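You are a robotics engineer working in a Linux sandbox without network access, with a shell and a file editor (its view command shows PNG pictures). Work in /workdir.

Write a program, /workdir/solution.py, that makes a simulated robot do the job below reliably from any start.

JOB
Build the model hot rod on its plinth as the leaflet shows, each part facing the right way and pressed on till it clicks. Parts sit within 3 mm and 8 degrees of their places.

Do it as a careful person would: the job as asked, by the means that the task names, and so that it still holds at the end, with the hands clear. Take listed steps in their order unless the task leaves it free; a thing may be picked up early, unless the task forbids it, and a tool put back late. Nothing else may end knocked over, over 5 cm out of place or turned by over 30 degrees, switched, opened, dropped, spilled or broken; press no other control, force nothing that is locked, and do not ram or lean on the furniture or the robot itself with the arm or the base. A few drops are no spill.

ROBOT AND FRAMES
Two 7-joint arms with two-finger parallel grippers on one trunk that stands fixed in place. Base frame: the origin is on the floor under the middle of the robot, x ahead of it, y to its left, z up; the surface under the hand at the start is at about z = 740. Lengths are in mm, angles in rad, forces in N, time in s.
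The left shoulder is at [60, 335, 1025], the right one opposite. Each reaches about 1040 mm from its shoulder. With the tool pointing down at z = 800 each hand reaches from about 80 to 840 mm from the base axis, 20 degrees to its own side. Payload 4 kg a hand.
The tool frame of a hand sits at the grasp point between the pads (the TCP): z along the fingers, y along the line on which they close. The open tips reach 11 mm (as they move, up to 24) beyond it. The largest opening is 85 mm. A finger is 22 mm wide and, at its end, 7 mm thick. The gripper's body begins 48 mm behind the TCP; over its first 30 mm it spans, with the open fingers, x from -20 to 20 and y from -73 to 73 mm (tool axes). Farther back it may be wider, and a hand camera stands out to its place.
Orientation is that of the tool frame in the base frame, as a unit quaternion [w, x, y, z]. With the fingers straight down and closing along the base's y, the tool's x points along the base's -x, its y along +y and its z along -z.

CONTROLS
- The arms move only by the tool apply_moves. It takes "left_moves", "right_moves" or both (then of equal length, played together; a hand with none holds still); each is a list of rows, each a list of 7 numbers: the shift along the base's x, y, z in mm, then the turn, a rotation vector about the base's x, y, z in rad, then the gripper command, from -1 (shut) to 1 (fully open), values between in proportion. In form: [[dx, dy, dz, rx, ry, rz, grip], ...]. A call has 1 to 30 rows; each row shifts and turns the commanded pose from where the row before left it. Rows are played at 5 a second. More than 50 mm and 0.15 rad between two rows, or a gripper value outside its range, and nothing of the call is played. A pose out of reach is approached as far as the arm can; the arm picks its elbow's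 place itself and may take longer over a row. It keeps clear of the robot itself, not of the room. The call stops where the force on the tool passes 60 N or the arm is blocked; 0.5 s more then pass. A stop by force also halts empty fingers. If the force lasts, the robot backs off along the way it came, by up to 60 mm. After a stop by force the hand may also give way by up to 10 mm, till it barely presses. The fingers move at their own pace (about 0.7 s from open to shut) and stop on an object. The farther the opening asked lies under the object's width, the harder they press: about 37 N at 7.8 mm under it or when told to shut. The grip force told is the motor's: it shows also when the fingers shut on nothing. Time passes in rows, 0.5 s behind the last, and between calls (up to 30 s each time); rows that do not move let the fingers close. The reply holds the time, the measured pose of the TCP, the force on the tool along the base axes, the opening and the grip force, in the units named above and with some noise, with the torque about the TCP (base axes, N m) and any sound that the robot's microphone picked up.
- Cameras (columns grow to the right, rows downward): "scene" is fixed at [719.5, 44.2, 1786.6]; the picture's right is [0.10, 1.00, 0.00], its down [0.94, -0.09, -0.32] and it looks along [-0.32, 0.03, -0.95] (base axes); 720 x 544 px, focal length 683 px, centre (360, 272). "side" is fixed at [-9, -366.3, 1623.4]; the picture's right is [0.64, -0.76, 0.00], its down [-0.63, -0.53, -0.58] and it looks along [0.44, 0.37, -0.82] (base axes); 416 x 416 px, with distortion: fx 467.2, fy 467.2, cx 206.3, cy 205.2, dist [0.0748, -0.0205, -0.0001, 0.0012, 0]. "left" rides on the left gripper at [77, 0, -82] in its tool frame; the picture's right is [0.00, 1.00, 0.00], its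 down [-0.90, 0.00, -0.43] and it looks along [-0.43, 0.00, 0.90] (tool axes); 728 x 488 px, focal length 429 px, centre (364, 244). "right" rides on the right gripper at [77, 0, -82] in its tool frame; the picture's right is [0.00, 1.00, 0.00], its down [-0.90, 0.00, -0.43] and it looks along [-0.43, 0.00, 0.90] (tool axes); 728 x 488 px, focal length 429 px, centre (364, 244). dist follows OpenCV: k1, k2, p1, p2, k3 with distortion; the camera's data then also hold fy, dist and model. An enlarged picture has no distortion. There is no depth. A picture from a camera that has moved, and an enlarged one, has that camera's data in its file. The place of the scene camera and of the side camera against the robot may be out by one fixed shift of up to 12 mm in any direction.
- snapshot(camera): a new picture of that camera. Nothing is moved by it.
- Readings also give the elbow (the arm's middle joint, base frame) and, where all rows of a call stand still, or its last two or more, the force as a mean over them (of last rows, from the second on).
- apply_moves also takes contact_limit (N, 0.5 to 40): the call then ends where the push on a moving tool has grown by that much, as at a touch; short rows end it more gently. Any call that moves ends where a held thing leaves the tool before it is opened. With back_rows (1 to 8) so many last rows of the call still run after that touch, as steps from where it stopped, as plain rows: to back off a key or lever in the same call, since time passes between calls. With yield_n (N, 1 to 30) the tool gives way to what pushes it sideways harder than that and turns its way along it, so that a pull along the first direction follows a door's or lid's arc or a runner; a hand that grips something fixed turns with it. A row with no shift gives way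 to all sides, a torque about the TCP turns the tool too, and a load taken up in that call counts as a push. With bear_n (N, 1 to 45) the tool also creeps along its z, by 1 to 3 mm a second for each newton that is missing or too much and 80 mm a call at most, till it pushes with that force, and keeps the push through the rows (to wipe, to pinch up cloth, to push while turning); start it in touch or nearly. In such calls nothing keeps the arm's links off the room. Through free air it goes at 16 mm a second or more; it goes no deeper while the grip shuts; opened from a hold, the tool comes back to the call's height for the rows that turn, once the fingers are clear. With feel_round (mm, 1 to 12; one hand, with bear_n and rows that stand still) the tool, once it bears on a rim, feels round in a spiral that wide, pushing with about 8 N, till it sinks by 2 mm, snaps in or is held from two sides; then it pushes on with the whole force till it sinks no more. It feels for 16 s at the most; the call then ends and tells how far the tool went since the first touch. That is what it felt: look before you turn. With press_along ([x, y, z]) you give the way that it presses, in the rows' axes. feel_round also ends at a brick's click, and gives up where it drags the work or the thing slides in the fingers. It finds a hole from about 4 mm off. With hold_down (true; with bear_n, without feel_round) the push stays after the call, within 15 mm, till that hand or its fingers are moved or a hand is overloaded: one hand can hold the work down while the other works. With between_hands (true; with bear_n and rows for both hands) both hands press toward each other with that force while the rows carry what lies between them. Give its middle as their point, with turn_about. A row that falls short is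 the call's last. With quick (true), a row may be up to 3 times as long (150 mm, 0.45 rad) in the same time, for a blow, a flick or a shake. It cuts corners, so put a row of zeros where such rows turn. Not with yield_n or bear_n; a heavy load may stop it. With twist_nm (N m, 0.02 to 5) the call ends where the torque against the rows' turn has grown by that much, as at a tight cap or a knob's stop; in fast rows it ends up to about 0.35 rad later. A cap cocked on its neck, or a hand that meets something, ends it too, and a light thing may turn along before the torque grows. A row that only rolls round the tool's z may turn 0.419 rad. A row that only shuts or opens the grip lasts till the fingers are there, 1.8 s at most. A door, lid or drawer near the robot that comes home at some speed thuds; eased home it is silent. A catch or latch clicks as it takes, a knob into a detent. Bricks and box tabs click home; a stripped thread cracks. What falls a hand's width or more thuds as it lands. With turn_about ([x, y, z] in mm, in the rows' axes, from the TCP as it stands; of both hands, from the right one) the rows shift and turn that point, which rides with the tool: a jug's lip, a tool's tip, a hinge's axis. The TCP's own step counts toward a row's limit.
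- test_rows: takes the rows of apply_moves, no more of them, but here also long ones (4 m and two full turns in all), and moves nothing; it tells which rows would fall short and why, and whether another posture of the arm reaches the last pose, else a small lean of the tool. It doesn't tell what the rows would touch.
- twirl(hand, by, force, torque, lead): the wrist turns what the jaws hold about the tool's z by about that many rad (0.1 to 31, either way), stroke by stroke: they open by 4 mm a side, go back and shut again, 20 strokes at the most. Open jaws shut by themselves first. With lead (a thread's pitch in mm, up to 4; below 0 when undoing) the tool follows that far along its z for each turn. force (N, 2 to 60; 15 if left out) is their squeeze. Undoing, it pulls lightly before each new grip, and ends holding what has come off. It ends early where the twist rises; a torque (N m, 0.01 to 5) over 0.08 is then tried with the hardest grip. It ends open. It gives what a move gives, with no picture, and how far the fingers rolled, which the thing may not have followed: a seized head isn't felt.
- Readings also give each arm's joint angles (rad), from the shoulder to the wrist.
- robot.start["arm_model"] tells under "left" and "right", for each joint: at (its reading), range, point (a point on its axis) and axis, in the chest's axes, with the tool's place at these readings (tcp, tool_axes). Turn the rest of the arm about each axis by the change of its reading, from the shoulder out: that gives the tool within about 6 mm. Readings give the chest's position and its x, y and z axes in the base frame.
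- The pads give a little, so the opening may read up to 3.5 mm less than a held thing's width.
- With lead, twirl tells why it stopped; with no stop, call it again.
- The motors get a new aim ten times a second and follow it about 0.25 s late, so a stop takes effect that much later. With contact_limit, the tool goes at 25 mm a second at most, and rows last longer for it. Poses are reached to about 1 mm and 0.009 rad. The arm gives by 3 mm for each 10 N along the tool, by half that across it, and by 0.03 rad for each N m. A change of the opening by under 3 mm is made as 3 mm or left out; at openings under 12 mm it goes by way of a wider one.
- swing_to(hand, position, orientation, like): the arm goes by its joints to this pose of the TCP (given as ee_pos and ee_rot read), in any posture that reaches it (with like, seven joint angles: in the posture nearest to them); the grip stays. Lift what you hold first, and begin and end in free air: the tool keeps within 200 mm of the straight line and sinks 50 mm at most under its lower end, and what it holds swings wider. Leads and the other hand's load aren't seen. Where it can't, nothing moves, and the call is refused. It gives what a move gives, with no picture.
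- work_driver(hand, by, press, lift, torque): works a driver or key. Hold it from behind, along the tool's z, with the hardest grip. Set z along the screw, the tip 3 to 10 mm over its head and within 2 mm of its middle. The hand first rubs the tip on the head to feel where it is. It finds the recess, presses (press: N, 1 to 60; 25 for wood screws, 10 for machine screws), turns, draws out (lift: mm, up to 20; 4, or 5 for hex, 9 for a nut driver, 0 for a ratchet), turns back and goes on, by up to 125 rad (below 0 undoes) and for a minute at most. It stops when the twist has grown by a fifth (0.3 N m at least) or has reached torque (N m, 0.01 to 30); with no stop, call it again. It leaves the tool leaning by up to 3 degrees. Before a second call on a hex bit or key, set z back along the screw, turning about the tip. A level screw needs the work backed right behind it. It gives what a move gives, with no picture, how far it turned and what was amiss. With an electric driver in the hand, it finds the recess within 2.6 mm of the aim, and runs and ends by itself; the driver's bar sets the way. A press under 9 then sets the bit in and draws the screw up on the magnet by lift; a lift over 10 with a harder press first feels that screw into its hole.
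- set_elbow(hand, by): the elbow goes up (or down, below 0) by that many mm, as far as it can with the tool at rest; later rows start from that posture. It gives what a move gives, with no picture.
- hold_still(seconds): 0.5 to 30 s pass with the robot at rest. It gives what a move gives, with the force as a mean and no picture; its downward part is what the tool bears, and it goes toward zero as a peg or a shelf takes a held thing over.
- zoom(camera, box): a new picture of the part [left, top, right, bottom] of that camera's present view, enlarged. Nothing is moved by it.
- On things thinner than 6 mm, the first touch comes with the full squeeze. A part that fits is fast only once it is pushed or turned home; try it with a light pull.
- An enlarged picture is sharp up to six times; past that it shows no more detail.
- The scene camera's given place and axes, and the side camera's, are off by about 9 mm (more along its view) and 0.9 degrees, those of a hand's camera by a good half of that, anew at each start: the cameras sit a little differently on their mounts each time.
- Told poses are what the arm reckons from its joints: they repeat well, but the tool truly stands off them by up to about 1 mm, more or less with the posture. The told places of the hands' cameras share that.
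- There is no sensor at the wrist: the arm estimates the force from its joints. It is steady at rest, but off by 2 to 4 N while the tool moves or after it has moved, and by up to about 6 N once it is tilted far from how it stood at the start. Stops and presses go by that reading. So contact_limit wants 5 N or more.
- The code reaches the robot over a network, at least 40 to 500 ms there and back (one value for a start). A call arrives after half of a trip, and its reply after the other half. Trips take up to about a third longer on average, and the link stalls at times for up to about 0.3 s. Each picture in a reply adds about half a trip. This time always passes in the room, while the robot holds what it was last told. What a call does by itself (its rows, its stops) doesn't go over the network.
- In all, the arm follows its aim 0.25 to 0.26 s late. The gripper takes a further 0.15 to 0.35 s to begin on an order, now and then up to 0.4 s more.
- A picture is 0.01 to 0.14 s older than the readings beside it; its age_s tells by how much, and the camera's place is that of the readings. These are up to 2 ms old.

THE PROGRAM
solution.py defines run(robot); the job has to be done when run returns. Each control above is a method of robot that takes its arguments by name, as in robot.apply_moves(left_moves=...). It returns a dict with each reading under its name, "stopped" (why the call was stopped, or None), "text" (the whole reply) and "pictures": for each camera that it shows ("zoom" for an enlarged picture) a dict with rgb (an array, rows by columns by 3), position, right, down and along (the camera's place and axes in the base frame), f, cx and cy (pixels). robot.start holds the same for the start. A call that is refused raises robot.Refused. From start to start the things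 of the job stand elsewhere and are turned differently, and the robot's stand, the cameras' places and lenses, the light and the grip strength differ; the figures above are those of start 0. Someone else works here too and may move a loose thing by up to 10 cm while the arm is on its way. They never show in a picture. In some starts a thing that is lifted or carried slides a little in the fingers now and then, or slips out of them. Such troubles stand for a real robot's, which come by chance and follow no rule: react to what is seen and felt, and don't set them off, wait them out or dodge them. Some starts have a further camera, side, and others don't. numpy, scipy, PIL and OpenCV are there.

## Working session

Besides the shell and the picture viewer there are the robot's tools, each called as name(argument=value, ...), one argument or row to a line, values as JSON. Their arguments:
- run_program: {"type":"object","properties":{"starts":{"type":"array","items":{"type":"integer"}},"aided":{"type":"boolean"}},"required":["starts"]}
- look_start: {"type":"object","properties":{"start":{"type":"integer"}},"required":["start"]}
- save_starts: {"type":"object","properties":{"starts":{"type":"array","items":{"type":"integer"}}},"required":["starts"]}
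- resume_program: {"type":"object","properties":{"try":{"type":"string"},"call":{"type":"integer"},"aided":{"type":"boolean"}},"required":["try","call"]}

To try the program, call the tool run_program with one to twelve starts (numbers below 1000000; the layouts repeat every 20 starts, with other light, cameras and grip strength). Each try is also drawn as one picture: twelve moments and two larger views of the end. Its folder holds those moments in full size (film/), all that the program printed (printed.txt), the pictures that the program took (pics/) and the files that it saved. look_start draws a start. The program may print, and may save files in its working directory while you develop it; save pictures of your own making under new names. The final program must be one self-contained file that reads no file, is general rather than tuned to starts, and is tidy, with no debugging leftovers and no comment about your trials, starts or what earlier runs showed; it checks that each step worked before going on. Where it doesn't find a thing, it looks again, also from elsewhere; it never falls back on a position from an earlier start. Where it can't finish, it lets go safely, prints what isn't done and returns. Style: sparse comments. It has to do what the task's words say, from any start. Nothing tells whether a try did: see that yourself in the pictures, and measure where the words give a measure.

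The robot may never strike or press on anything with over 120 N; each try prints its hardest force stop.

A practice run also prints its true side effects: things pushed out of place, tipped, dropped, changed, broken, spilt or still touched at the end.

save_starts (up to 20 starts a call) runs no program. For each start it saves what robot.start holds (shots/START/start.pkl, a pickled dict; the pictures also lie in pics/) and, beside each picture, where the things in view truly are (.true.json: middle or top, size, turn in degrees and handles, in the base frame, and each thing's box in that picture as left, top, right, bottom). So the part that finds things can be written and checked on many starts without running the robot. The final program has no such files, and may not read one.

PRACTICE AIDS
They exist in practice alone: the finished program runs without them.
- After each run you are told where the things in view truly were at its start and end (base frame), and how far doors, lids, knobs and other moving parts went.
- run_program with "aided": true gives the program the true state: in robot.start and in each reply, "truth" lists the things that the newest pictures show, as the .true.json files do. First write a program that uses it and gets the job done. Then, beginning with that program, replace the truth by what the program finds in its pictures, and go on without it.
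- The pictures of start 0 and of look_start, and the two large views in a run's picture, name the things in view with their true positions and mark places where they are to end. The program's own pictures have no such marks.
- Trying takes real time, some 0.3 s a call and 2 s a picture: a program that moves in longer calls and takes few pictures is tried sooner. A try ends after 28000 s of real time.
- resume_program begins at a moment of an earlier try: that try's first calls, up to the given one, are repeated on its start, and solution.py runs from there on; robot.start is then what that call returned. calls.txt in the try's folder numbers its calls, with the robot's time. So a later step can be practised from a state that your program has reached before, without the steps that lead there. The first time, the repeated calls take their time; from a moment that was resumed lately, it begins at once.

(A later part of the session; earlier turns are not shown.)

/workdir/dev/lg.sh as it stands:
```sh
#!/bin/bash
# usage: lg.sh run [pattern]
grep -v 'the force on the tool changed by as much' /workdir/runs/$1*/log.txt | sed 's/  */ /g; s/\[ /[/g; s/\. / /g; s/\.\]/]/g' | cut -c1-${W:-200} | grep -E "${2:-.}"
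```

```bash
cd /workdir && wc -l src/*.py dev/*.py && W=170 dev/lg.sh 020 'TROUBLE|MOUNTED|FELT|noway|pop|checkpoint' | head -90
```

```text
   306 src/a_geometry.py
    36 src/b_kit.py
   111 src/b_parts.py
   219 src/c_vision.py
    52 src/c_zcolour.py
    51 src/d_gripper.py
    63 src/e_arm.py
   279 src/f_hand.py
   127 src/g_layout.py
   161 src/g_search.py
   205 src/h_grasps.py
    70 src/h_kcell.py
   155 src/i_survey.py
   160 src/j_plan.py
   120 src/k_work.py
   140 src/l_mount.py
    75 src/m_run.py
    40 dev/ba.py
    55 dev/dev.py
   107 dev/lib.py
   116 dev/models.py
    19 dev/ortho.py
    20 dev/p2.py
    19 dev/p4.py
    35 dev/p5.py
    15 dev/p6.py
    47 dev/pfit.py
    14 dev/rec.py
    14 dev/routes.py
    14 dev/sf.py
    20 dev/sheet.py
    48 dev/survey_head.py
    23 dev/tune.py
     4 dev/x1.py
     7 dev/x2.py
     9 dev/xh.py
     9 dev/xr.py
  2965 total
788 t1363 r185 v9 FELT [-0.91 0.03 0.25] [2.2 0 0.7] [2.618, -5.236]
800 t1377 r193 v10 MOUNTED headlamp bar True 0.62 [0.2 0.4 -0.1][-0 -1 1]
800 t1377 r193 v10 == checkpoint m10
921 t1582 r294 v29 MOUNTED radiator True 0.69 [-0.6 0.3 -0.2][0 1 0]
921 t1582 r294 v29 == checkpoint m11
964 t1656 r333 v36 MOUNTED body True 0.78 [-0.5 0.1 0.5][0 1 0]
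964 t1656 r333 v36 == checkpoint m12
1004 t1733 r372 v42 TROUBLE the steering column is not where it was
1098 t1893 r452 v55 FELT [-1.56 -0.65 1.58] [-0.2 0.5 6.4] .597, -0.363, 0.635, -1.862]
1109 t1907 r459 v56 MOUNTED steering column True 0.68 [-0.2 0.3 0.5][0 -1 -1]
1109 t1907 r459 v56 == checkpoint m13
1174 t2038 r530 v66 FELT [-2.91 -1.96 0.77] [1.8 1.3 4.3] 382, -2.608, -1.035, -1.052]
1188 t2055 r539 v67 MOUNTED seat True 0.77 [2.1 -0.2 -0.3][0 -2 -1]
1188 t2055 r539 v67 == checkpoint m14
1249 t2176 r599 v76 FELT [-0.68 1 1.04] [1.1 3.7 5.7] , 1.229, 0.414, 1.112, 2.269]
1264 t2194 r610 v77 MOUNTED seat True 0.75 [-1.4 -0.1 -0 ][1 -2 0]
1264 t2194 r610 v77 == checkpoint m15
1386 t2405 r725 v97 FELT [-0.8 -0.4 4.5] [-0.2 3.2 -1 ] 396, -5.934]
1400 t2435 r747 v99 FELT [1.3 1.5 3.8] [-1.1 1.9 2.4] 1.571, -5.934]
1415 t2463 r766 v101 FELT [-3 -9.1 3.4] [-1.4 4.7 4.9] -0.019, 0.641, -2.101]
1417 t2465 r767 v101 TROUBLE the windscreen does not go onto its peg
1470 t2554 r813 v110 FELT [-1 3.3 0.1] [0.6 0.8 0.9] .189, -2.618]
1501 t2594 r834 v111 MOUNTED windscreen False 0.25 [-0.1 0.5 0.4][0 2 1]
1501 t2594 r834 v111 TROUBLE the windscreen has not clicked on
1519 t2621 r848 v113 ! apply_moves None pop
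1520 t2625 r850 v113 TROUBLE the windscreen is not in the grip
1531 t2638 r857 v115 TROUBLE the windscreen is not where it was
1558 t2680 r879 v119 noway no way to take the windscreen
1560 t2687 r882 v119 noway no way to take the windscreen
1584 t2728 r906 v122 noway no way to take the windscreen
1584 t2728 r906 v122 noway no way to take the windscreen
1611 t2770 r927 v125 noway no way to take the windscreen
1611 t2770 r927 v125 noway no way to take the windscreen
1646 t2829 r957 v130 noway no way to take the windscreen
1646 t2829 r958 v130 noway no way to take the windscreen
1673 t2887 r988 v133 noway no way to take the windscreen
1673 t2887 r988 v133 noway no way to take the windscreen
1700 t2932 r1011 v136 noway no way to take the windscreen
1700 t2932 r1011 v136 noway no way to take the windscreen
1727 t2979 r1034 v139 noway no way to take the windscreen
1727 t2979 r1035 v139 noway no way to take the windscreen
1760 t3035 r1064 v144 noway no way to take the windscreen
1760 t3035 r1065 v144 noway no way to take the windscreen
1784 t3076 r1087 v147 noway no way to take the windscreen
1784 t3076 r1087 v147 noway no way to take the windscreen
1808 t3118 r1110 v150 noway no way to take the windscreen
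1808 t3118 r1110 v150 noway no way to take the windscreen
```

```bash
cd /workdir && cat src/l_mount.py src/m_run.py
```

```text
# ---------------------------------------------------------------- putting the parts on

STIFFNESS, ENTRY = 1.9, 9.0


def seat_pose(cell, hand, place, out=0.0):
    """The tool's pose at which the held part stands so far out from its place."""
    return cell.plinth @ place @ pose(out * Z) @ inverse(hand.hold)


def sight(cell, hand, play):
    """Takes the hold and the car's pose afresh from where the hand is; tells whether the car is there."""
    views = [view.behind(hand.load) for view in (check_hold(hand), hand.look(settle=False))]
    return refit_car(cell, views, (2, 1, 0.6) if play < 3 else (7, 3, 1.5, 0.8), play)


def bring_over(cell, hand, place):
    """Carries the held part over its place; gives the postures that the arm will need from there."""
    kind = hand.held.kind
    hand.other.park()
    for _ in range(4):
        seat = seat_pose(cell, hand, place)
        high, low, strain = hand.access(seat[None], (kind.depth + ENTRY) * (cell.plinth @ place)[:3, 2])
        if not np.isfinite(strain[0]):
            raise NoWay(f'the place of the {kind.name} is out of reach')
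        hand.travel(high[0])
        if not sight(cell, hand, 8):
            search_for_car(cell, hand)
        elif np.less(gap(seat, seat_pose(cell, hand, place)), (5, 0.1)).all():
            return np.linspace(high[0], low[0], 3)
    raise Trouble('the car does not stay in its place')


def engage(cell, hand, place):
    """Slides the held part onto its peg or axle; gives the force that the hand read before the touch."""
    kind = hand.held.kind
    hand.glide(hand.above([seat_pose(cell, hand, place, kind.depth + ENTRY)])[0])
    hand.glide(seat_pose(cell, hand, place, kind.depth + ENTRY), touch=10)
    for _ in range(3):
        if not sight(cell, hand, 2):
            raise Trouble('the car is not to be made out')
        seat, way = seat_pose(cell, hand, place), -(cell.plinth @ place)[:3, 2]
        room = tightest(seat, hand.width, cell.things())[0]
        if room < 0.3:
            raise Trouble(f'the fingers have no room to put the {kind.name} on')
        for out in (6, 4, 2):
            hand.move(shifted(seat, -(kind.depth + out) * way))
        note('off', hand.T[:3, 3] - seat[:3, 3] + (kind.depth + 2) * way, hand.force, 'room', room, 'tilt', np.degrees(tilt_of(seat)))
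        unloaded = hand.force
        if hand.feed(seat, way, 9) > 3:
            r = hand.play(hand.rows(np.zeros(3), count=3), bear_n=12, feel_round=3, press_along=way.tolist())
            note('FELT', hand.T[:3, 3] - seat[:3, 3], hand.force, r['text'][-300:])
        if cell.clicks == len(cell.built) or (seat[:3, 3] - hand.T[:3, 3]) @ way < 3:
            return unloaded
        hand.shift(-(kind.depth + ENTRY) * way, step=5.0)
        hand.move(shifted(seat, -(kind.depth + ENTRY) * way))
    raise Trouble(f'the {kind.name} does not go onto its peg')


def press(cell, hand, way, unloaded, most):
    """Pushes harder step by step till there is a click or the push grows no more, then eases off."""
    pushes, start, wanted = [], hand.T[:3, 3], min(cell.clicks + 1, len(cell.built))
    while len(pushes) < 14 and cell.clicks < wanted:
        hand.shift(2.2 * way, step=0.75)
        pushes.append((unloaded - hand.force) @ way)
        if pushes[-1] > most or (len(pushes) > 3 and pushes[-1] - pushes[-3] < 1.5):
            break
    note('press', np.array(pushes), hand.force, hand.T[:3, 3] - start, hand.opening)
    hand.shift(-max((unloaded - hand.force) @ way - 4, 0) / STIFFNESS * way, step=2.0)


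def touch(hand, tool, way):
    """Sets the shut fingers lightly against the car; gives the force that the hand read before."""
    hand.glide(shifted(tool, -12 * way), touch=10)
    hand.move(shifted(tool, -8 * way))
    unloaded = hand.force
    if hand.feed(tool, way, 5) > 6:
        raise Trouble(f'something is in the way of the {hand.name} hand')
    return unloaded


def hold_down(cell, worker, tool, postures):
    helper = worker.other
    tool, postures = plan_hold_down(cell, worker, tool, postures)
    helper.set_opening(0)
    helper.travel(postures[0])
    touch(helper, tool, -Z)
    helper.play(helper.rows(np.zeros(3), count=8), bear_n=38, press_along=[0, 0, -1], hold_down=True)
    if helper.force[2] < 20:
        raise Trouble('the chassis is not held down')


def press_home(cell, hand, kind, place):
    """Presses a part that sits on its peg with the shut fingers: their tips, or for a wheel their sides."""
    crown, way = apply(cell.plinth @ place, kind.crown), -(cell.plinth @ place)[:3, 2]
    if kind.round:
        beside = crown - 11 * way + (tip_reach(0) - 7) * Z
        options = [(0, pose(beside, frame(-Z, side * np.cross(way, Z)))) for side in (1, -1)]
    else:
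        options = [(8 * lean ** 2, T) for T, lean in fingertip_poses(cell, crown, (0.2, 0.4))]
    hand.other.park()
    tool, postures = plan_press(hand, options, way, cell.things())
    hand.set_opening(0)
    hand.travel(postures[0])
    if kind.round:
        hold_down(cell, hand, tool, postures)
    press(cell, hand, way, touch(hand, tool, way), 36)
    hand.withdraw()
    hand.other.withdraw()


def mount(cell, hand, place):
    """Sets the held part on its peg or axle and presses it on as far as the grip allows."""
    postures = bring_over(cell, hand, place)
    if hand.held.kind.round:
        hold_down(cell, hand, seat_pose(cell, hand, place), postures)
    unloaded = engage(cell, hand, place)
    press(cell, hand, -(cell.plinth @ place)[:3, 2], unloaded, 30)
    let_go(hand, cell.plinth @ place)
    hand.other.withdraw()


def secure(cell, hand, part, place):
    """Sees to it that the part has clicked on and sits in its place, and that none has popped out again."""
    kind = part.kind
    earlier = sorted(LEAFLET[:len(cell.built) - 1], key=lambda step: gap(step[1], place)[0])
    for suspect in [(kind, place)] + earlier * cell.popped:
        if cell.clicks < len(cell.built):
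            with suppress(NoWay):
                press_home(cell, hand, *suspect)
    views = [hand.look(part.centre, kind.shape.radius + 15).behind(cell.fixtures())]
    T = fit(views, kind.shape, part.T, (3, 1.5, 0.8), springs(2, 0.1))
    in_place = judge(views, kind.shape, T)[1] > 0.3 and kind.same(T, part.T, 2.0, 0.07)
    note('MOUNTED', kind.name, cell.clicks == len(cell.built), judge(views, kind.shape, T)[1], inverse(part.T) @ T, show=(views, kind.shape, T))
    if cell.clicks < len(cell.built) and not in_place:
        part.T, part.sure = T, False
        raise Trouble(f'the {kind.name} has not clicked on')
    cell.add_to_car(part, place)


# ---------------------------------------------------------------- the job

def hands_for(cell, part):
    """Both hands, the one on the part's side first."""
    return sorted(cell.hands.values(), key=lambda hand: -hand.side * (part.centre[1] - cell.plinth[1, 3] / 2))


def take_any(cell, parts, aside=False):
    """Takes one of these parts with either hand; gives the hand and the way to let go, or None."""
    for rank, part in itertools.product((0, 1), parts):
        hand = hands_for(cell, part)[rank]
        place = next(place for kind, place in LEAFLET[len(cell.built) - 1:] if kind is part.kind)
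        try:
            return hand, take(cell, hand, part, place, aside)
        except NoWay as trouble:
            note('noway', trouble)
    return None


def advance(cell, kind, place):
    """Brings a part of this kind one move nearer to its place; tells whether it is on."""
    for part in cell.parts:
        if part.T is None and not part.given_up:
            search_for(cell, part)
    parts = [part for part in cell.parts if part.kind is kind]
    if all(part.T is None for part in parts) and not search_for(cell, parts[0]):
        raise Lost(f'the {kind.name} is nowhere to be seen')
    parts = [part for part in parts if part.T is not None]
    if taken := take_any(cell, parts):
        hand, release = taken
        if release is None:
            part = hand.held
            mount(cell, hand, place)
            secure(cell, hand, part, place)
            return True
    else:
        others = [part for part in cell.parts if part.T is not None and part is not parts[0]]
        others.sort(key=lambda part: np.linalg.norm(part.centre - parts[0].centre) - part.kind.shape.radius)
        taken = take_any(cell, others[:3], aside=True)
        if not taken:
            raise Hemmed(f'no way to take the {kind.name}')
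    put_down(cell, *taken)
    return False


def recover(cell):
    """Brings both hands back into free air, and puts down what they still hold."""
    cell.call('hold_still', seconds=1.0)
    for hand in sorted(cell.hands.values(), key=lambda hand: not hand.held):
        if hand.held and hand.is_empty:
            hand.held.last_seen, hand.held = hand.T[:3, 3], None
        hand.withdraw()
    for hand in cell.hands.values():
        if hand.held:
            hand.other.park()
            put_down(cell, hand)


def build(cell, kind, place):
    upset = False
    for _ in range(16):
        try:
            if upset:
                recover(cell)
                upset = False
            if advance(cell, kind, place):
                return
        except Lost:
            raise
        except (Trouble, cell.robot.Refused) as trouble:
            note('TROUBLE', trouble)
            upset = True
    raise Trouble(f'the {kind.name} could not be put on')
```

```bash
cd /workdir && cat src/a_geometry.py src/b_kit.py src/b_parts.py
```

```text
"""Builds the model hot rod on its plinth, in the order of the leaflet.

Every part is modelled as a union of convex pieces. The hand cameras are calibrated on the
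chassis, parts are located by fitting their edges to several pictures, and a part that lies
the wrong way up is turned over on the table. Lengths are in mm; poses are 4x4.
"""
import itertools
from contextlib import suppress
from copy import copy
from functools import cached_property, lru_cache

import cv2
import numpy as np
from scipy.sparse import csr_matrix
from scipy.sparse.csgraph import dijkstra
from scipy.spatial import ConvexHull, cKDTree
from scipy.spatial.transform import Rotation

X, Y, Z = np.eye(3)
HANDS = ('left', 'right')


# ---------------------------------------------------------------- geometry

def unit(v):
    v = np.asarray(v, float)
    return v / np.maximum(np.linalg.norm(v, axis=-1, keepdims=True), 1e-12)


def turn(vector):
    return cv2.Rodrigues(np.asarray(vector, float))[0]


def turn_vector(R):
    return Rotation.from_matrix(R).as_rotvec()


def pose(p=(0, 0, 0), R=np.eye(3)):
    T = np.eye(4)
    T[:3, :3], T[:3, 3] = R, p
    return T


def inverse(T):
    return pose(-T[:3, :3].T @ T[:3, 3], T[:3, :3].T)


def apply(T, points):
    return np.asarray(points, float) @ T[:3, :3].T + T[:3, 3]


def shifted(T, by):
    return pose(T[:3, 3] + by, T[:3, :3])


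def nudged(T, step, pivot):
    """T shifted by step[:3] and turned by step[3:] about the pivot, in the outer frame."""
    R = turn(step[3:])
    return pose(pivot + step[:3] - R @ pivot, R) @ T


def gap(A, B, point=(0, 0, 0)):
    """Distance at a point of the body, and angle, between two of its poses."""
    cos = (np.trace(A[:3, :3].T @ B[:3, :3]) - 1) / 2
    return np.linalg.norm(apply(A, point) - apply(B, point)), np.arccos(np.clip(cos, -1, 1))


def frame(z, y):
    """Axes with this z, and a y as near to the given one as can be."""
    z = unit(z)
    x = unit(np.cross(y, z))
    return np.stack([x, np.cross(z, x), z], axis=-1)


def across(v):
    return unit(np.cross(v, X if abs(v[0]) < 0.8 * np.linalg.norm(v) else Y))


def sphere_points(n):
    k = np.arange(n) + 0.5
    z, a = 1 - 2 * k / n, np.pi * (1 + 5 ** 0.5) * k
    return np.c_[np.sqrt(1 - z * z) * np.cos(a), np.sqrt(1 - z * z) * np.sin(a), z]


def box(x, y, z):
    """Corners of a box; a single number stands for the span from -it to +it."""
    spans = [(-s, s) if np.isscalar(s) else s for s in (x, y, z)]
    return np.array(list(itertools.product(*spans)), float)


def circle(centre, axis, radius, n=16):
    u = across(axis)
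    a = np.arange(n)[:, None] * 2 * np.pi / n
    return np.asarray(centre) + radius * (np.cos(a) * u + np.sin(a) * np.cross(unit(axis), u))


def lathe(origin, axis, profile, n=16):
    return np.vstack([circle(np.asarray(origin) + at * unit(axis), axis, r, n) for at, r in profile])


def rod(a, b, radius, n=16):
    axis = np.subtract(b, a)
    return lathe(a, axis, [(0, radius), (np.linalg.norm(axis), radius)], n)


def tube(path, radius, n=12):
    """Convex pieces of a pipe with mitred bends."""
    path = np.asarray(path, float)
    way = unit(np.diff(path, axis=0))
    mitres = unit(np.vstack([way[:1], way[:-1] + way[1:], way[-1:]]))
    pieces = []
    for k, along in enumerate(way):
        ring = circle((0, 0, 0), along, radius, n)
        pieces.append(np.vstack([path[j] + ring - np.outer(ring @ mitres[j] / (along @ mitres[j]), along)
                                 for j in (k, k + 1)]))
    return pieces


def mirrored(points):
    """The points (x, y, z) together with (x, -y, z)."""
    points = np.asarray(points, float)
    return np.vstack([points, points * [1, -1, 1]])


def peg(x, y, z, half_x, half_y):
    return np.vstack([box(half_x, half_y, (0, 4.1)), box(half_x - 0.9, half_y - 0.9, (4.1, 5))]) + [x, y, z]


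def panel(x, y, z):
    """The corners, in order, of a box that is flat in one of its spans."""
    corners = box(x, y, z)
    flat = np.ptp(corners, axis=0).argmin()
    return corners.reshape(2, 2, 2, 3).take(0, flat).reshape(4, 3)[[0, 1, 3, 2]]


def socket(half_x, half_y):
    return 'any', panel(half_x, half_y, 0)


class Solid:
    """A union of convex pieces, each given by its corner points."""

    def __init__(self, pieces):
        self.pieces = [np.asarray(p, float) for p in pieces]
        self.hulls = [ConvexHull(p) for p in self.pieces]
        planes = [h.equations[np.unique(h.equations.round(3) + 0.0, axis=0, return_index=True)[1]]
                  for h in self.hulls]
        self.planes = [p.astype(np.float32) for p in planes]
        self.all_planes = np.vstack(self.planes)
        self.starts = np.cumsum([0] + [len(p) for p in planes[:-1]])
        self.corners = np.vstack(self.pieces)
        self.low, self.high = self.corners.min(0), self.corners.max(0)
        self.centre = (self.low + self.high) / 2
        self.radius = np.linalg.norm(self.corners - self.centre, axis=1).max()
        self.middles = np.array([(p.min(0) + p.max(0)) / 2 for p in self.pieces])
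        self.radii = np.array([np.linalg.norm(p - m, axis=1).max() for p, m in zip(self.pieces, self.middles)])

    @cached_property
    def outermost(self):
        return self.corners[ConvexHull(self.corners).vertices]

    def piece_distances(self, points):
        """For each piece and point, how far outside the point is (below 0 inside)."""
        heights = self.all_planes[:, :3] @ np.asarray(points, np.float32).T + self.all_planes[:, 3:]
        return np.maximum.reduceat(heights, self.starts, axis=0)

    def distance(self, points):
        return self.piece_distances(points).min(0)

    def hides(self, points, eye, skin=0.12):
        """Whether the solid stands between each point and the eye."""
        rays = eye - points
        to_middles = self.middles - eye
        reach = to_middles @ unit(rays).T
        near = (to_middles ** 2).sum(1)[:, None] - reach ** 2 < self.radii[:, None] ** 2
        hidden = np.zeros(len(points), bool)
        starts, rays = points.astype(np.float32), rays.astype(np.float32)
        for planes, candidates in zip(self.planes, near):
            k = np.flatnonzero(candidates & ~hidden)
            if len(k):
                slope = planes[:, :3] @ rays[k].T + 1e-9
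                t = -(planes[:, :3] @ starts[k].T + planes[:, 3:] + skin) / slope
                enter = np.where(slope < 0, t, 0).max(0, initial=0)
                hidden[k] = enter < np.where(slope > 0, t, 1).min(0, initial=1)
        return hidden

    def spans(self, points, way):
        """Where the lines through the points along a way first enter and last leave the solid."""
        first, last = np.full(len(points), np.inf), np.full(len(points), -np.inf)
        for planes in self.planes:
            slope = planes[:, :3] @ way + 1e-9
            t = -(points @ planes[:, :3].T + planes[:, 3]) / slope
            enter, leave = t[:, slope < 0].max(1), t[:, slope > 0].min(1)
            hit = enter < leave
            first[hit], last[hit] = np.minimum(first, enter)[hit], np.maximum(last, leave)[hit]
        return first, last

    def hull_edges(self):
        """(piece, corner, corner, normal, normal) for each edge of each piece."""
        for i, h in enumerate(self.hulls):
            normals = h.equations[:, :3]
            for f, k in zip(*np.nonzero(h.neighbors > np.arange(len(normals))[:, None])):
                g = h.neighbors[f, k]
                if normals[f] @ normals[g] < 0.9995:
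                    a, b = np.delete(h.simplices[f], k)
                    yield i, a, b, normals[f], normals[g]

    def surface(self, step):
        """Evenly spread points of the outer surface, their normals and their pieces."""
        points, normals, owners = [], [], []
        for i, (h, corners) in enumerate(zip(self.hulls, self.pieces)):
            triangles = corners[h.simplices]
            sides = triangles[:, 1:] - triangles[:, :1]
            area = np.linalg.norm(np.cross(sides[:, 0], sides[:, 1]), axis=1) / 2
            n = int(area.sum() / step ** 2 * 5) + 8
            rng = np.random.default_rng(i)
            f = rng.choice(len(area), n, p=area / area.sum())
            uv = rng.random((n, 2))
            uv = np.where(uv.sum(1, keepdims=True) > 1, 1 - uv, uv)
            points.append(triangles[f, 0] + np.einsum('nk,nkj->nj', uv, sides[f]))
            normals.append(h.equations[f, :3])
            owners.append(np.full(n, i))
        points, normals, owners = np.vstack(points), np.vstack(normals), np.concatenate(owners)
        keep = thinned(points, step)
        keep = keep[self.distance(points[keep] + 0.1 * normals[keep]) > 0]
        return points[keep], normals[keep], owners[keep]


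def thinned(points, step):
    cells = np.floor(points / step).astype(np.int64) + 2 ** 19
    return np.unique(cells @ [2 ** 40, 2 ** 20, 1], return_index=True)[1]


class Shape(Solid):
    """A solid with paint, and with points along the edges that a picture can show."""

    def __init__(self, painted, decals=(), step=1.5):
        super().__init__([piece for _, piece in painted])
        self.paints = np.array([paint for paint, _ in painted], object)
        self.step = step
        outlines = [outline for _, outline in decals]
        self.nodes = np.vstack([self.corners, *outlines])
        first = np.cumsum([0] + [len(p) for p in self.pieces])
        edges = [(first[i] + a, first[i] + b, i, n, m) for i, a, b, n, m in self.hull_edges()]
        at = first[-1]
        for outline in outlines:
            edges += [(at + k, at + (k + 1) % len(outline), -1, X, -X) for k in range(len(outline))]
            at += len(outline)
        a, b, owner, n1, n2 = (np.array(v) for v in zip(*edges))
        length = np.linalg.norm(self.nodes[b] - self.nodes[a], axis=1)
        count = np.maximum(np.round(length / step), 1).astype(int)
        k = np.repeat(np.arange(len(a)), count)
        t = (np.concatenate([np.arange(c) for c in count]) + 0.5) / count[k]
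        points = self.nodes[a[k]] * (1 - t[:, None]) + self.nodes[b[k]] * t[:, None]
        tangents = unit(self.nodes[b[k]] - self.nodes[a[k]])
        crease = (n1[k] * n2[k]).sum(1) < np.cos(0.6)
        keep = self.distance(points) > -0.1
        keep &= ~(crease & self.is_seam(points, tangents) & (owner[k] >= 0))
        k = k[keep]
        self.edge_points, self.tangents, self.crease = points[keep], tangents[keep], crease[keep]
        self.faces, self.lengths, self.edge_owner = (n1[k], n2[k]), (length / count)[k], owner[k]
        self.anchors = a[k], b[k], t[keep]
        self.spots, self.spot_normals, owners = self.surface(1.3 * step)
        self.spot_paints = self.paints[owners]
        for paint, outline in decals:
            if paint:
                normal = unit(np.cross(outline[1] - outline[0], outline[2] - outline[0]))
                slab = Solid([np.vstack([outline - 0.3 * normal, outline + 0.3 * normal])])
                self.spot_paints[slab.distance(self.spots) < 0] = paint

    def is_seam(self, points, tangents):
        """Where two pieces of one paint meet flush, or a pipe goes on, there is no edge to see."""
        u = unit(np.cross(tangents, [0.53, 0.71, 0.46]))
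        v = np.cross(tangents, u)
        inside = np.array([self.piece_distances(points + 0.2 * (np.cos(a) * u + np.sin(a) * v)) < 0
                           for a in np.arange(12) * np.pi / 6])
        touched, filled = inside.any(0), inside.any(1).sum(0)
        paints = sum(touched[self.paints == paint].any(0).astype(int) for paint in set(self.paints))
        return (filled == 12) | ((touched.sum(0) > 1) & (abs(filled - 6) <= 1) & (paints == 1))

    def seen_edges(self, eye):
        """Indices of the edge points that show from the eye (given in the shape's frame)."""
        rays = eye - self.edge_points
        a, b = ((rays * n).sum(1) > 0 for n in self.faces)
        k = np.flatnonzero((a != b) | (self.crease & a))
        k = k[abs((unit(rays[k]) * self.tangents[k]).sum(1)) < 0.96]
        return k[~self.hides(self.edge_points[k], eye)]

    def seen_spots(self, eye):
        """Indices of the surface points that show from the eye, and the area that each stands for."""
        facing = (unit(eye - self.spots) * self.spot_normals).sum(1)
        k = np.flatnonzero(facing > 0.1)
        k = k[~self.hides(self.spots[k], eye)]
        return k, facing[k] * (1.15 * self.step) ** 2


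class Assembly(Shape):
    """Shapes, each in its place, as one."""

    def __init__(self, placed):
        Solid.__init__(self, [apply(T, piece) for shape, T in placed for piece in shape.pieces])
        self.edge_points = np.vstack([apply(T, shape.edge_points) for shape, T in placed])
        self.tangents = np.vstack([shape.tangents @ T[:3, :3].T for shape, T in placed])
        self.faces = [np.vstack([shape.faces[k] @ T[:3, :3].T for shape, T in placed]) for k in (0, 1)]
        self.crease = np.concatenate([shape.crease for shape, _ in placed])
        self.lengths = np.concatenate([shape.lengths for shape, _ in placed])


# ---------------------------------------------------------------- the kit
# The car's nose points along -x. A part's origin is the middle of its socket's mouth.

TABLE, BOARD, DECK = 740.0, 8.0, 49.0
FRONT_AXLE, REAR_AXLE = (-88, 36, 37.9), (76, 33, 42.9)
HOLD_DOWN_SPOTS = [(x, DECK) for x in (-71, -26, -2, 55)] + [(-48, DECK + 5), (26, DECK + 5), (-125, 15.6), (124, 15.6)]


def chassis_shape():
    pieces = [('wood', box(134.5, 61.6, (0, 15.6))), ('frame', box((-110.5, 108.5), 17.1, (45, DECK)))]
    pieces += [('steel', peg(x, 0, DECK, a, b)) for x, a, b in (
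        (-104, 2.5, 6), (-87, 2.5, 8), (-48, 10, 5), (26, 14, 8), (73, 2.5, 10), (97, 4, 6))]
    pieces += [('black', rod((x, 0, 15.6), (x, 0, 45), 5.9)) for x in (-50, 40)]
    for (x, y, z), radius, end, paint in ((FRONT_AXLE, 2.6, 44.7, 'steel'), (REAR_AXLE, 4.1, 51.5, 'frame')):
        pieces.append((paint, rod((x, 2.7 - y, z), (x, y - 2.7, z), radius)))
        for out in (Y, -Y):
            pieces += [('steel', lathe((x, 0, z), out, [(y - 2.7, 6.4), (y, 6.4)])),
                       ('steel', lathe((x, 0, z), out, [(y, 2.25), (end - 0.9, 2.25), (end, 1.35)]))]
    for s in (1, -1):
        pieces += [('frame', box((-111.6, 109.6), (s * 17.1, s * 22.65), (41.1, 48.35))),
                   ('frame', box((-65.8, -30.2), (s * 22.65, s * 36.9), (43.9, DECK))),
                   ('steel', peg(-48, s * 31, DECK, 9, 2.45))]
    return Shape(pieces, step=2.5)


def stand_shape():
    lean = turn(0.535 * Y)
    cells = [(None, panel(0, (y - 100, y), (z, z + 88)) @ lean.T) for y in (200, 100, 0, -100) for z in (14, 102, 190)]
    return Shape([('white', box((0, 3), 210, (3, 309)) @ lean.T)], cells, step=8)


CHASSIS, STAND = chassis_shape(), stand_shape()
MAT = Shape([('wood', box(99.6, 119.6, (0, BOARD)))], step=5)
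RACK = Shape([('wood', box(25.6, 81.6, (0, BOARD)))], step=5)


def wheel_model(radius, width):
    """The hole is at z = 0, the whitewall at z = width."""
    tyre = lathe((0, 0, 0), Z, [(0, radius - 2.6), (2.6, radius), (width - 2.6, radius), (width, radius - 2.6)], 32)
    inner = [('yellow', circle((0, 0, 0), Z, 0.59 * radius, 24)), ('any', circle((0, 0, 0), Z, 2.6, 12))]
    outer = [(paint, circle((0, 0, width), Z, share * radius, 24)) for paint, share in (('white', 0.78), ('hub', 0.59))]
    return [('black', tyre)], inner + outer


def engine_model():
    length, waist, knee, top = 20.1, 12.2, 13.3, 29.9
    vee = mirrored([(x, y, z) for x in (-length, length) for y, z in ((waist, knee), (20.0, 23.6), (12.5, top))])
    bell = mirrored([(x, y, z) for x, y, span in ((length, 11.3, (1.4, 22.6)), (31.1, 6.2, (2.5, 12.6))) for z in span])
    cover = box(17.5, 3.6, 1.2) @ turn(-0.79 * X).T + [0, 16.6, 27.9]
    pulley = lathe((0, 0, 11.5), X, [(x, 7.0) for x in (-24.4, -21.1)])
    return [('orange', box(length, waist, (0, knee))), ('orange', vee), ('steel', bell), ('black', pulley),
            ('steel', cover), ('steel', cover * [1, -1, 1]), ('steel', peg(0, 0, top, 7.0, 4.0))], [socket(10.3, 5.3)]


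def blower_model():
    length, width, top, shaft, belt = 14.7, 9.9, 14.7, 8.0, -20.9
    ribs = [(None, panel((x - 0.6, x + 0.6), (y, y), (2.2, 14.4))) for x in np.arange(-3, 4) * 4.0 for y in (width, -width)]
    return [('steel', box(length, width, (0, top))), ('steel', peg(0, 0, top, 6.0, 3.0)),
            ('steel', rod((-length, 0, shaft), (belt, 0, shaft), 2.9)),
            ('black', rod((-24.2, 0, shaft), (belt, 0, shaft), 6.4))], [socket(7.3, 4.4)] + ribs


def scoop_model():
    foot, front, rear, wide, slim = 7.5, -16.1, 12.0, 13.0, 7.3
    hood = mirrored([(front, wide, foot), (front, wide, 17.8), (-2.8, 11.9, 17.3), (rear, slim, 10.7), (rear, slim, foot)])
    holes = [('red', circle((front, y * 7.9, 13.0), X, 3.6, 12)) for y in (-1, 0, 1)]
    return [('blue', box(9.8, 7.7, (0, foot))), ('blue', hood)], [socket(6.3, 3.3)] + holes


def radiator_model():
    depth, width, top = 5.9, 16.9, 41.6
    shell = mirrored([(x, y, z) for x in (-depth, depth) for y, z in ((width, 0), (width, 33.6), (14.1, 38.6), (5.0, top))])
    grille = 'grille', panel((-depth, -depth), 13.0, (8.0, 36.0))
    return [('brass', shell), ('steel', rod((0, 0, top), (0, 0, 44.3), 2.4))], [socket(2.8, 8.4), grille]


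def lamps_model():
    spread, bar = 22.0, np.array([0.5, 0, 10.1])
    lamp = lathe((0, spread, 15.8), X, [(-5.0, 6.9), (-2.1, 6.7), (2.4, 5.3), (5.8, 2.0)])
    return [('steel', box(5.7, 10.7, (0, 11.6))), ('steel', rod(bar - spread * Y, bar + spread * Y, 1.3, 10)),
            ('any', lamp), ('any', lamp * [1, -1, 1])], [socket(2.9, 6.3)]


def exhaust_model():
    """The pipes bend toward -y."""
    top, root, bore = 9.5, 1.0, 3.1
    path = np.array([(0, root, top), (0, root, 18.9), (0, -6.9, 29.1)])
    places = (np.arange(4)[:, None] - 3 / 2) * 8.4 * X
    pipes = [('white', piece + at) for piece in tube(path, bore, 10) for at in places]
    mouths = [('black', circle(path[2] + at, path[2] - path[1], 2.3, 10)) for at in places]
    return [('white', box(16.9, 5.9, (0, top)))] + pipes, [socket(9.3, 2.8)] + mouths


def body_model():
    front, dash, back, rear, inner, outer, floor, dash_top = -37.5, -24.9, 35.5, 38.0, 25.5, 28.7, 8.7, 30.4
    wall, seat = box((dash, back), (inner, outer), (floor, 28.1)), peg(15.4, 12.6, floor, 5.0, 4.0)
    pieces = [('red', piece) for piece in (
        box((front, rear), outer, (0, floor)), box((front, dash), outer, (floor, dash_top)),
        box((back, rear), outer, (floor, 34.0)), wall, wall * [1, -1, 1])]
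    pieces += [('steel', piece) for piece in (
        seat, seat * [1, -1, 1], peg(-16.0, -12.6, floor, 3.0, 3.0), peg(-32.0, 0, dash_top, 2.5, 12.4))]
    return pieces, [socket(14.3, 8.3), ('black', panel((dash, back), inner, (floor, floor)))]


def seat_model():
    width, joint, depth = 10.7, 11.7, 3.7
    lean, heel = turn(0.05 * Y).T, np.array([13.3, 0, 6.6])
    return [('cream', piece) for piece in (
        box((-12.5, joint), width, (0, 10.5)), box((joint, 17.0), width, (0, 6.9)),
        box(depth, width, (0, 36.5)) @ lean + heel,
        box((-depth - 1.2, -depth), 9.9, (4.0, 33.6)) @ lean + heel)], [socket(5.3, 4.3)]


def column_model():
    top, hub = 10.2, np.array([4.8, 0, 36.2])
    ring = circle(hub, turn(0.42 * Y) @ Z, 10.0, 16)
    rim = tube(np.vstack([ring[-1:], ring, ring[:2]]), 1.5, 12)[1:-1]
    return [('black', box(7.2, 6.6, (0, top))), ('steel', rod((0, 0, top), hub, 1.8, 10))] + [
        ('black', piece) for piece in rim], [socket(3.3, 3.3)]


def windscreen_model():
    foot, width, height, corner = 7.2, 24.2, 25.4, 1.8
    side = np.array([(0, width, 0), (0, width, height - corner), (0, width - corner, height)])
    upper = [('glass', box(1 / 2, width - 1 / 2, (0, height - 1 / 2)))]
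    upper += [('steel', piece) for piece in tube(np.vstack([side, side[::-1] * [1, -1, 1]]), 1.2)]
    lean, root = turn(0.21 * Y).T, np.array([0.2, 0, foot])
    return [('steel', box(5.9, 25.3, (0, foot)))] + [(paint, piece @ lean + root) for paint, piece in upper], [socket(2.8, 12.8)]


def roll_bar_model():
    foot, width, height, bend, rung = 8.1, 20.0, 61.6, 9.0, 35.6
    side = np.array([(0, width, foot)] + [(0, width - bend * (1 - np.cos(a)), height - bend * (1 - np.sin(a)))
                                          for a in np.radians([0, 30, 60, 90])])
    hoop = tube(np.vstack([side, side[::-1] * [1, -1, 1]]), 2.6)
    return [('yellow', piece) for piece in (
        box(6.0, 24.0, (0, foot)), rod((0, -width, rung), (0, width, rung), 2.2, 12), *hoop)], [socket(2.8, 10.3)]


def tank_model():
    axis, radius = 19.3, 12.0
    drum = mirrored(lathe((0, 0, axis), Y, [(17.9, radius), (20.4, 6.2)], 24))
    bands = [(None, circle((0, side * 8.8, axis), Y, radius + 1 / 20, 24)) for side in (1, -1)]
    return [('black', box(9.6, 12.7, (0, 9.8))), ('green', drum),
            ('steel', rod((0, 0, axis + radius), (0, 0, 34.7), 2.9))], [socket(4.3, 6.3)] + bands
```

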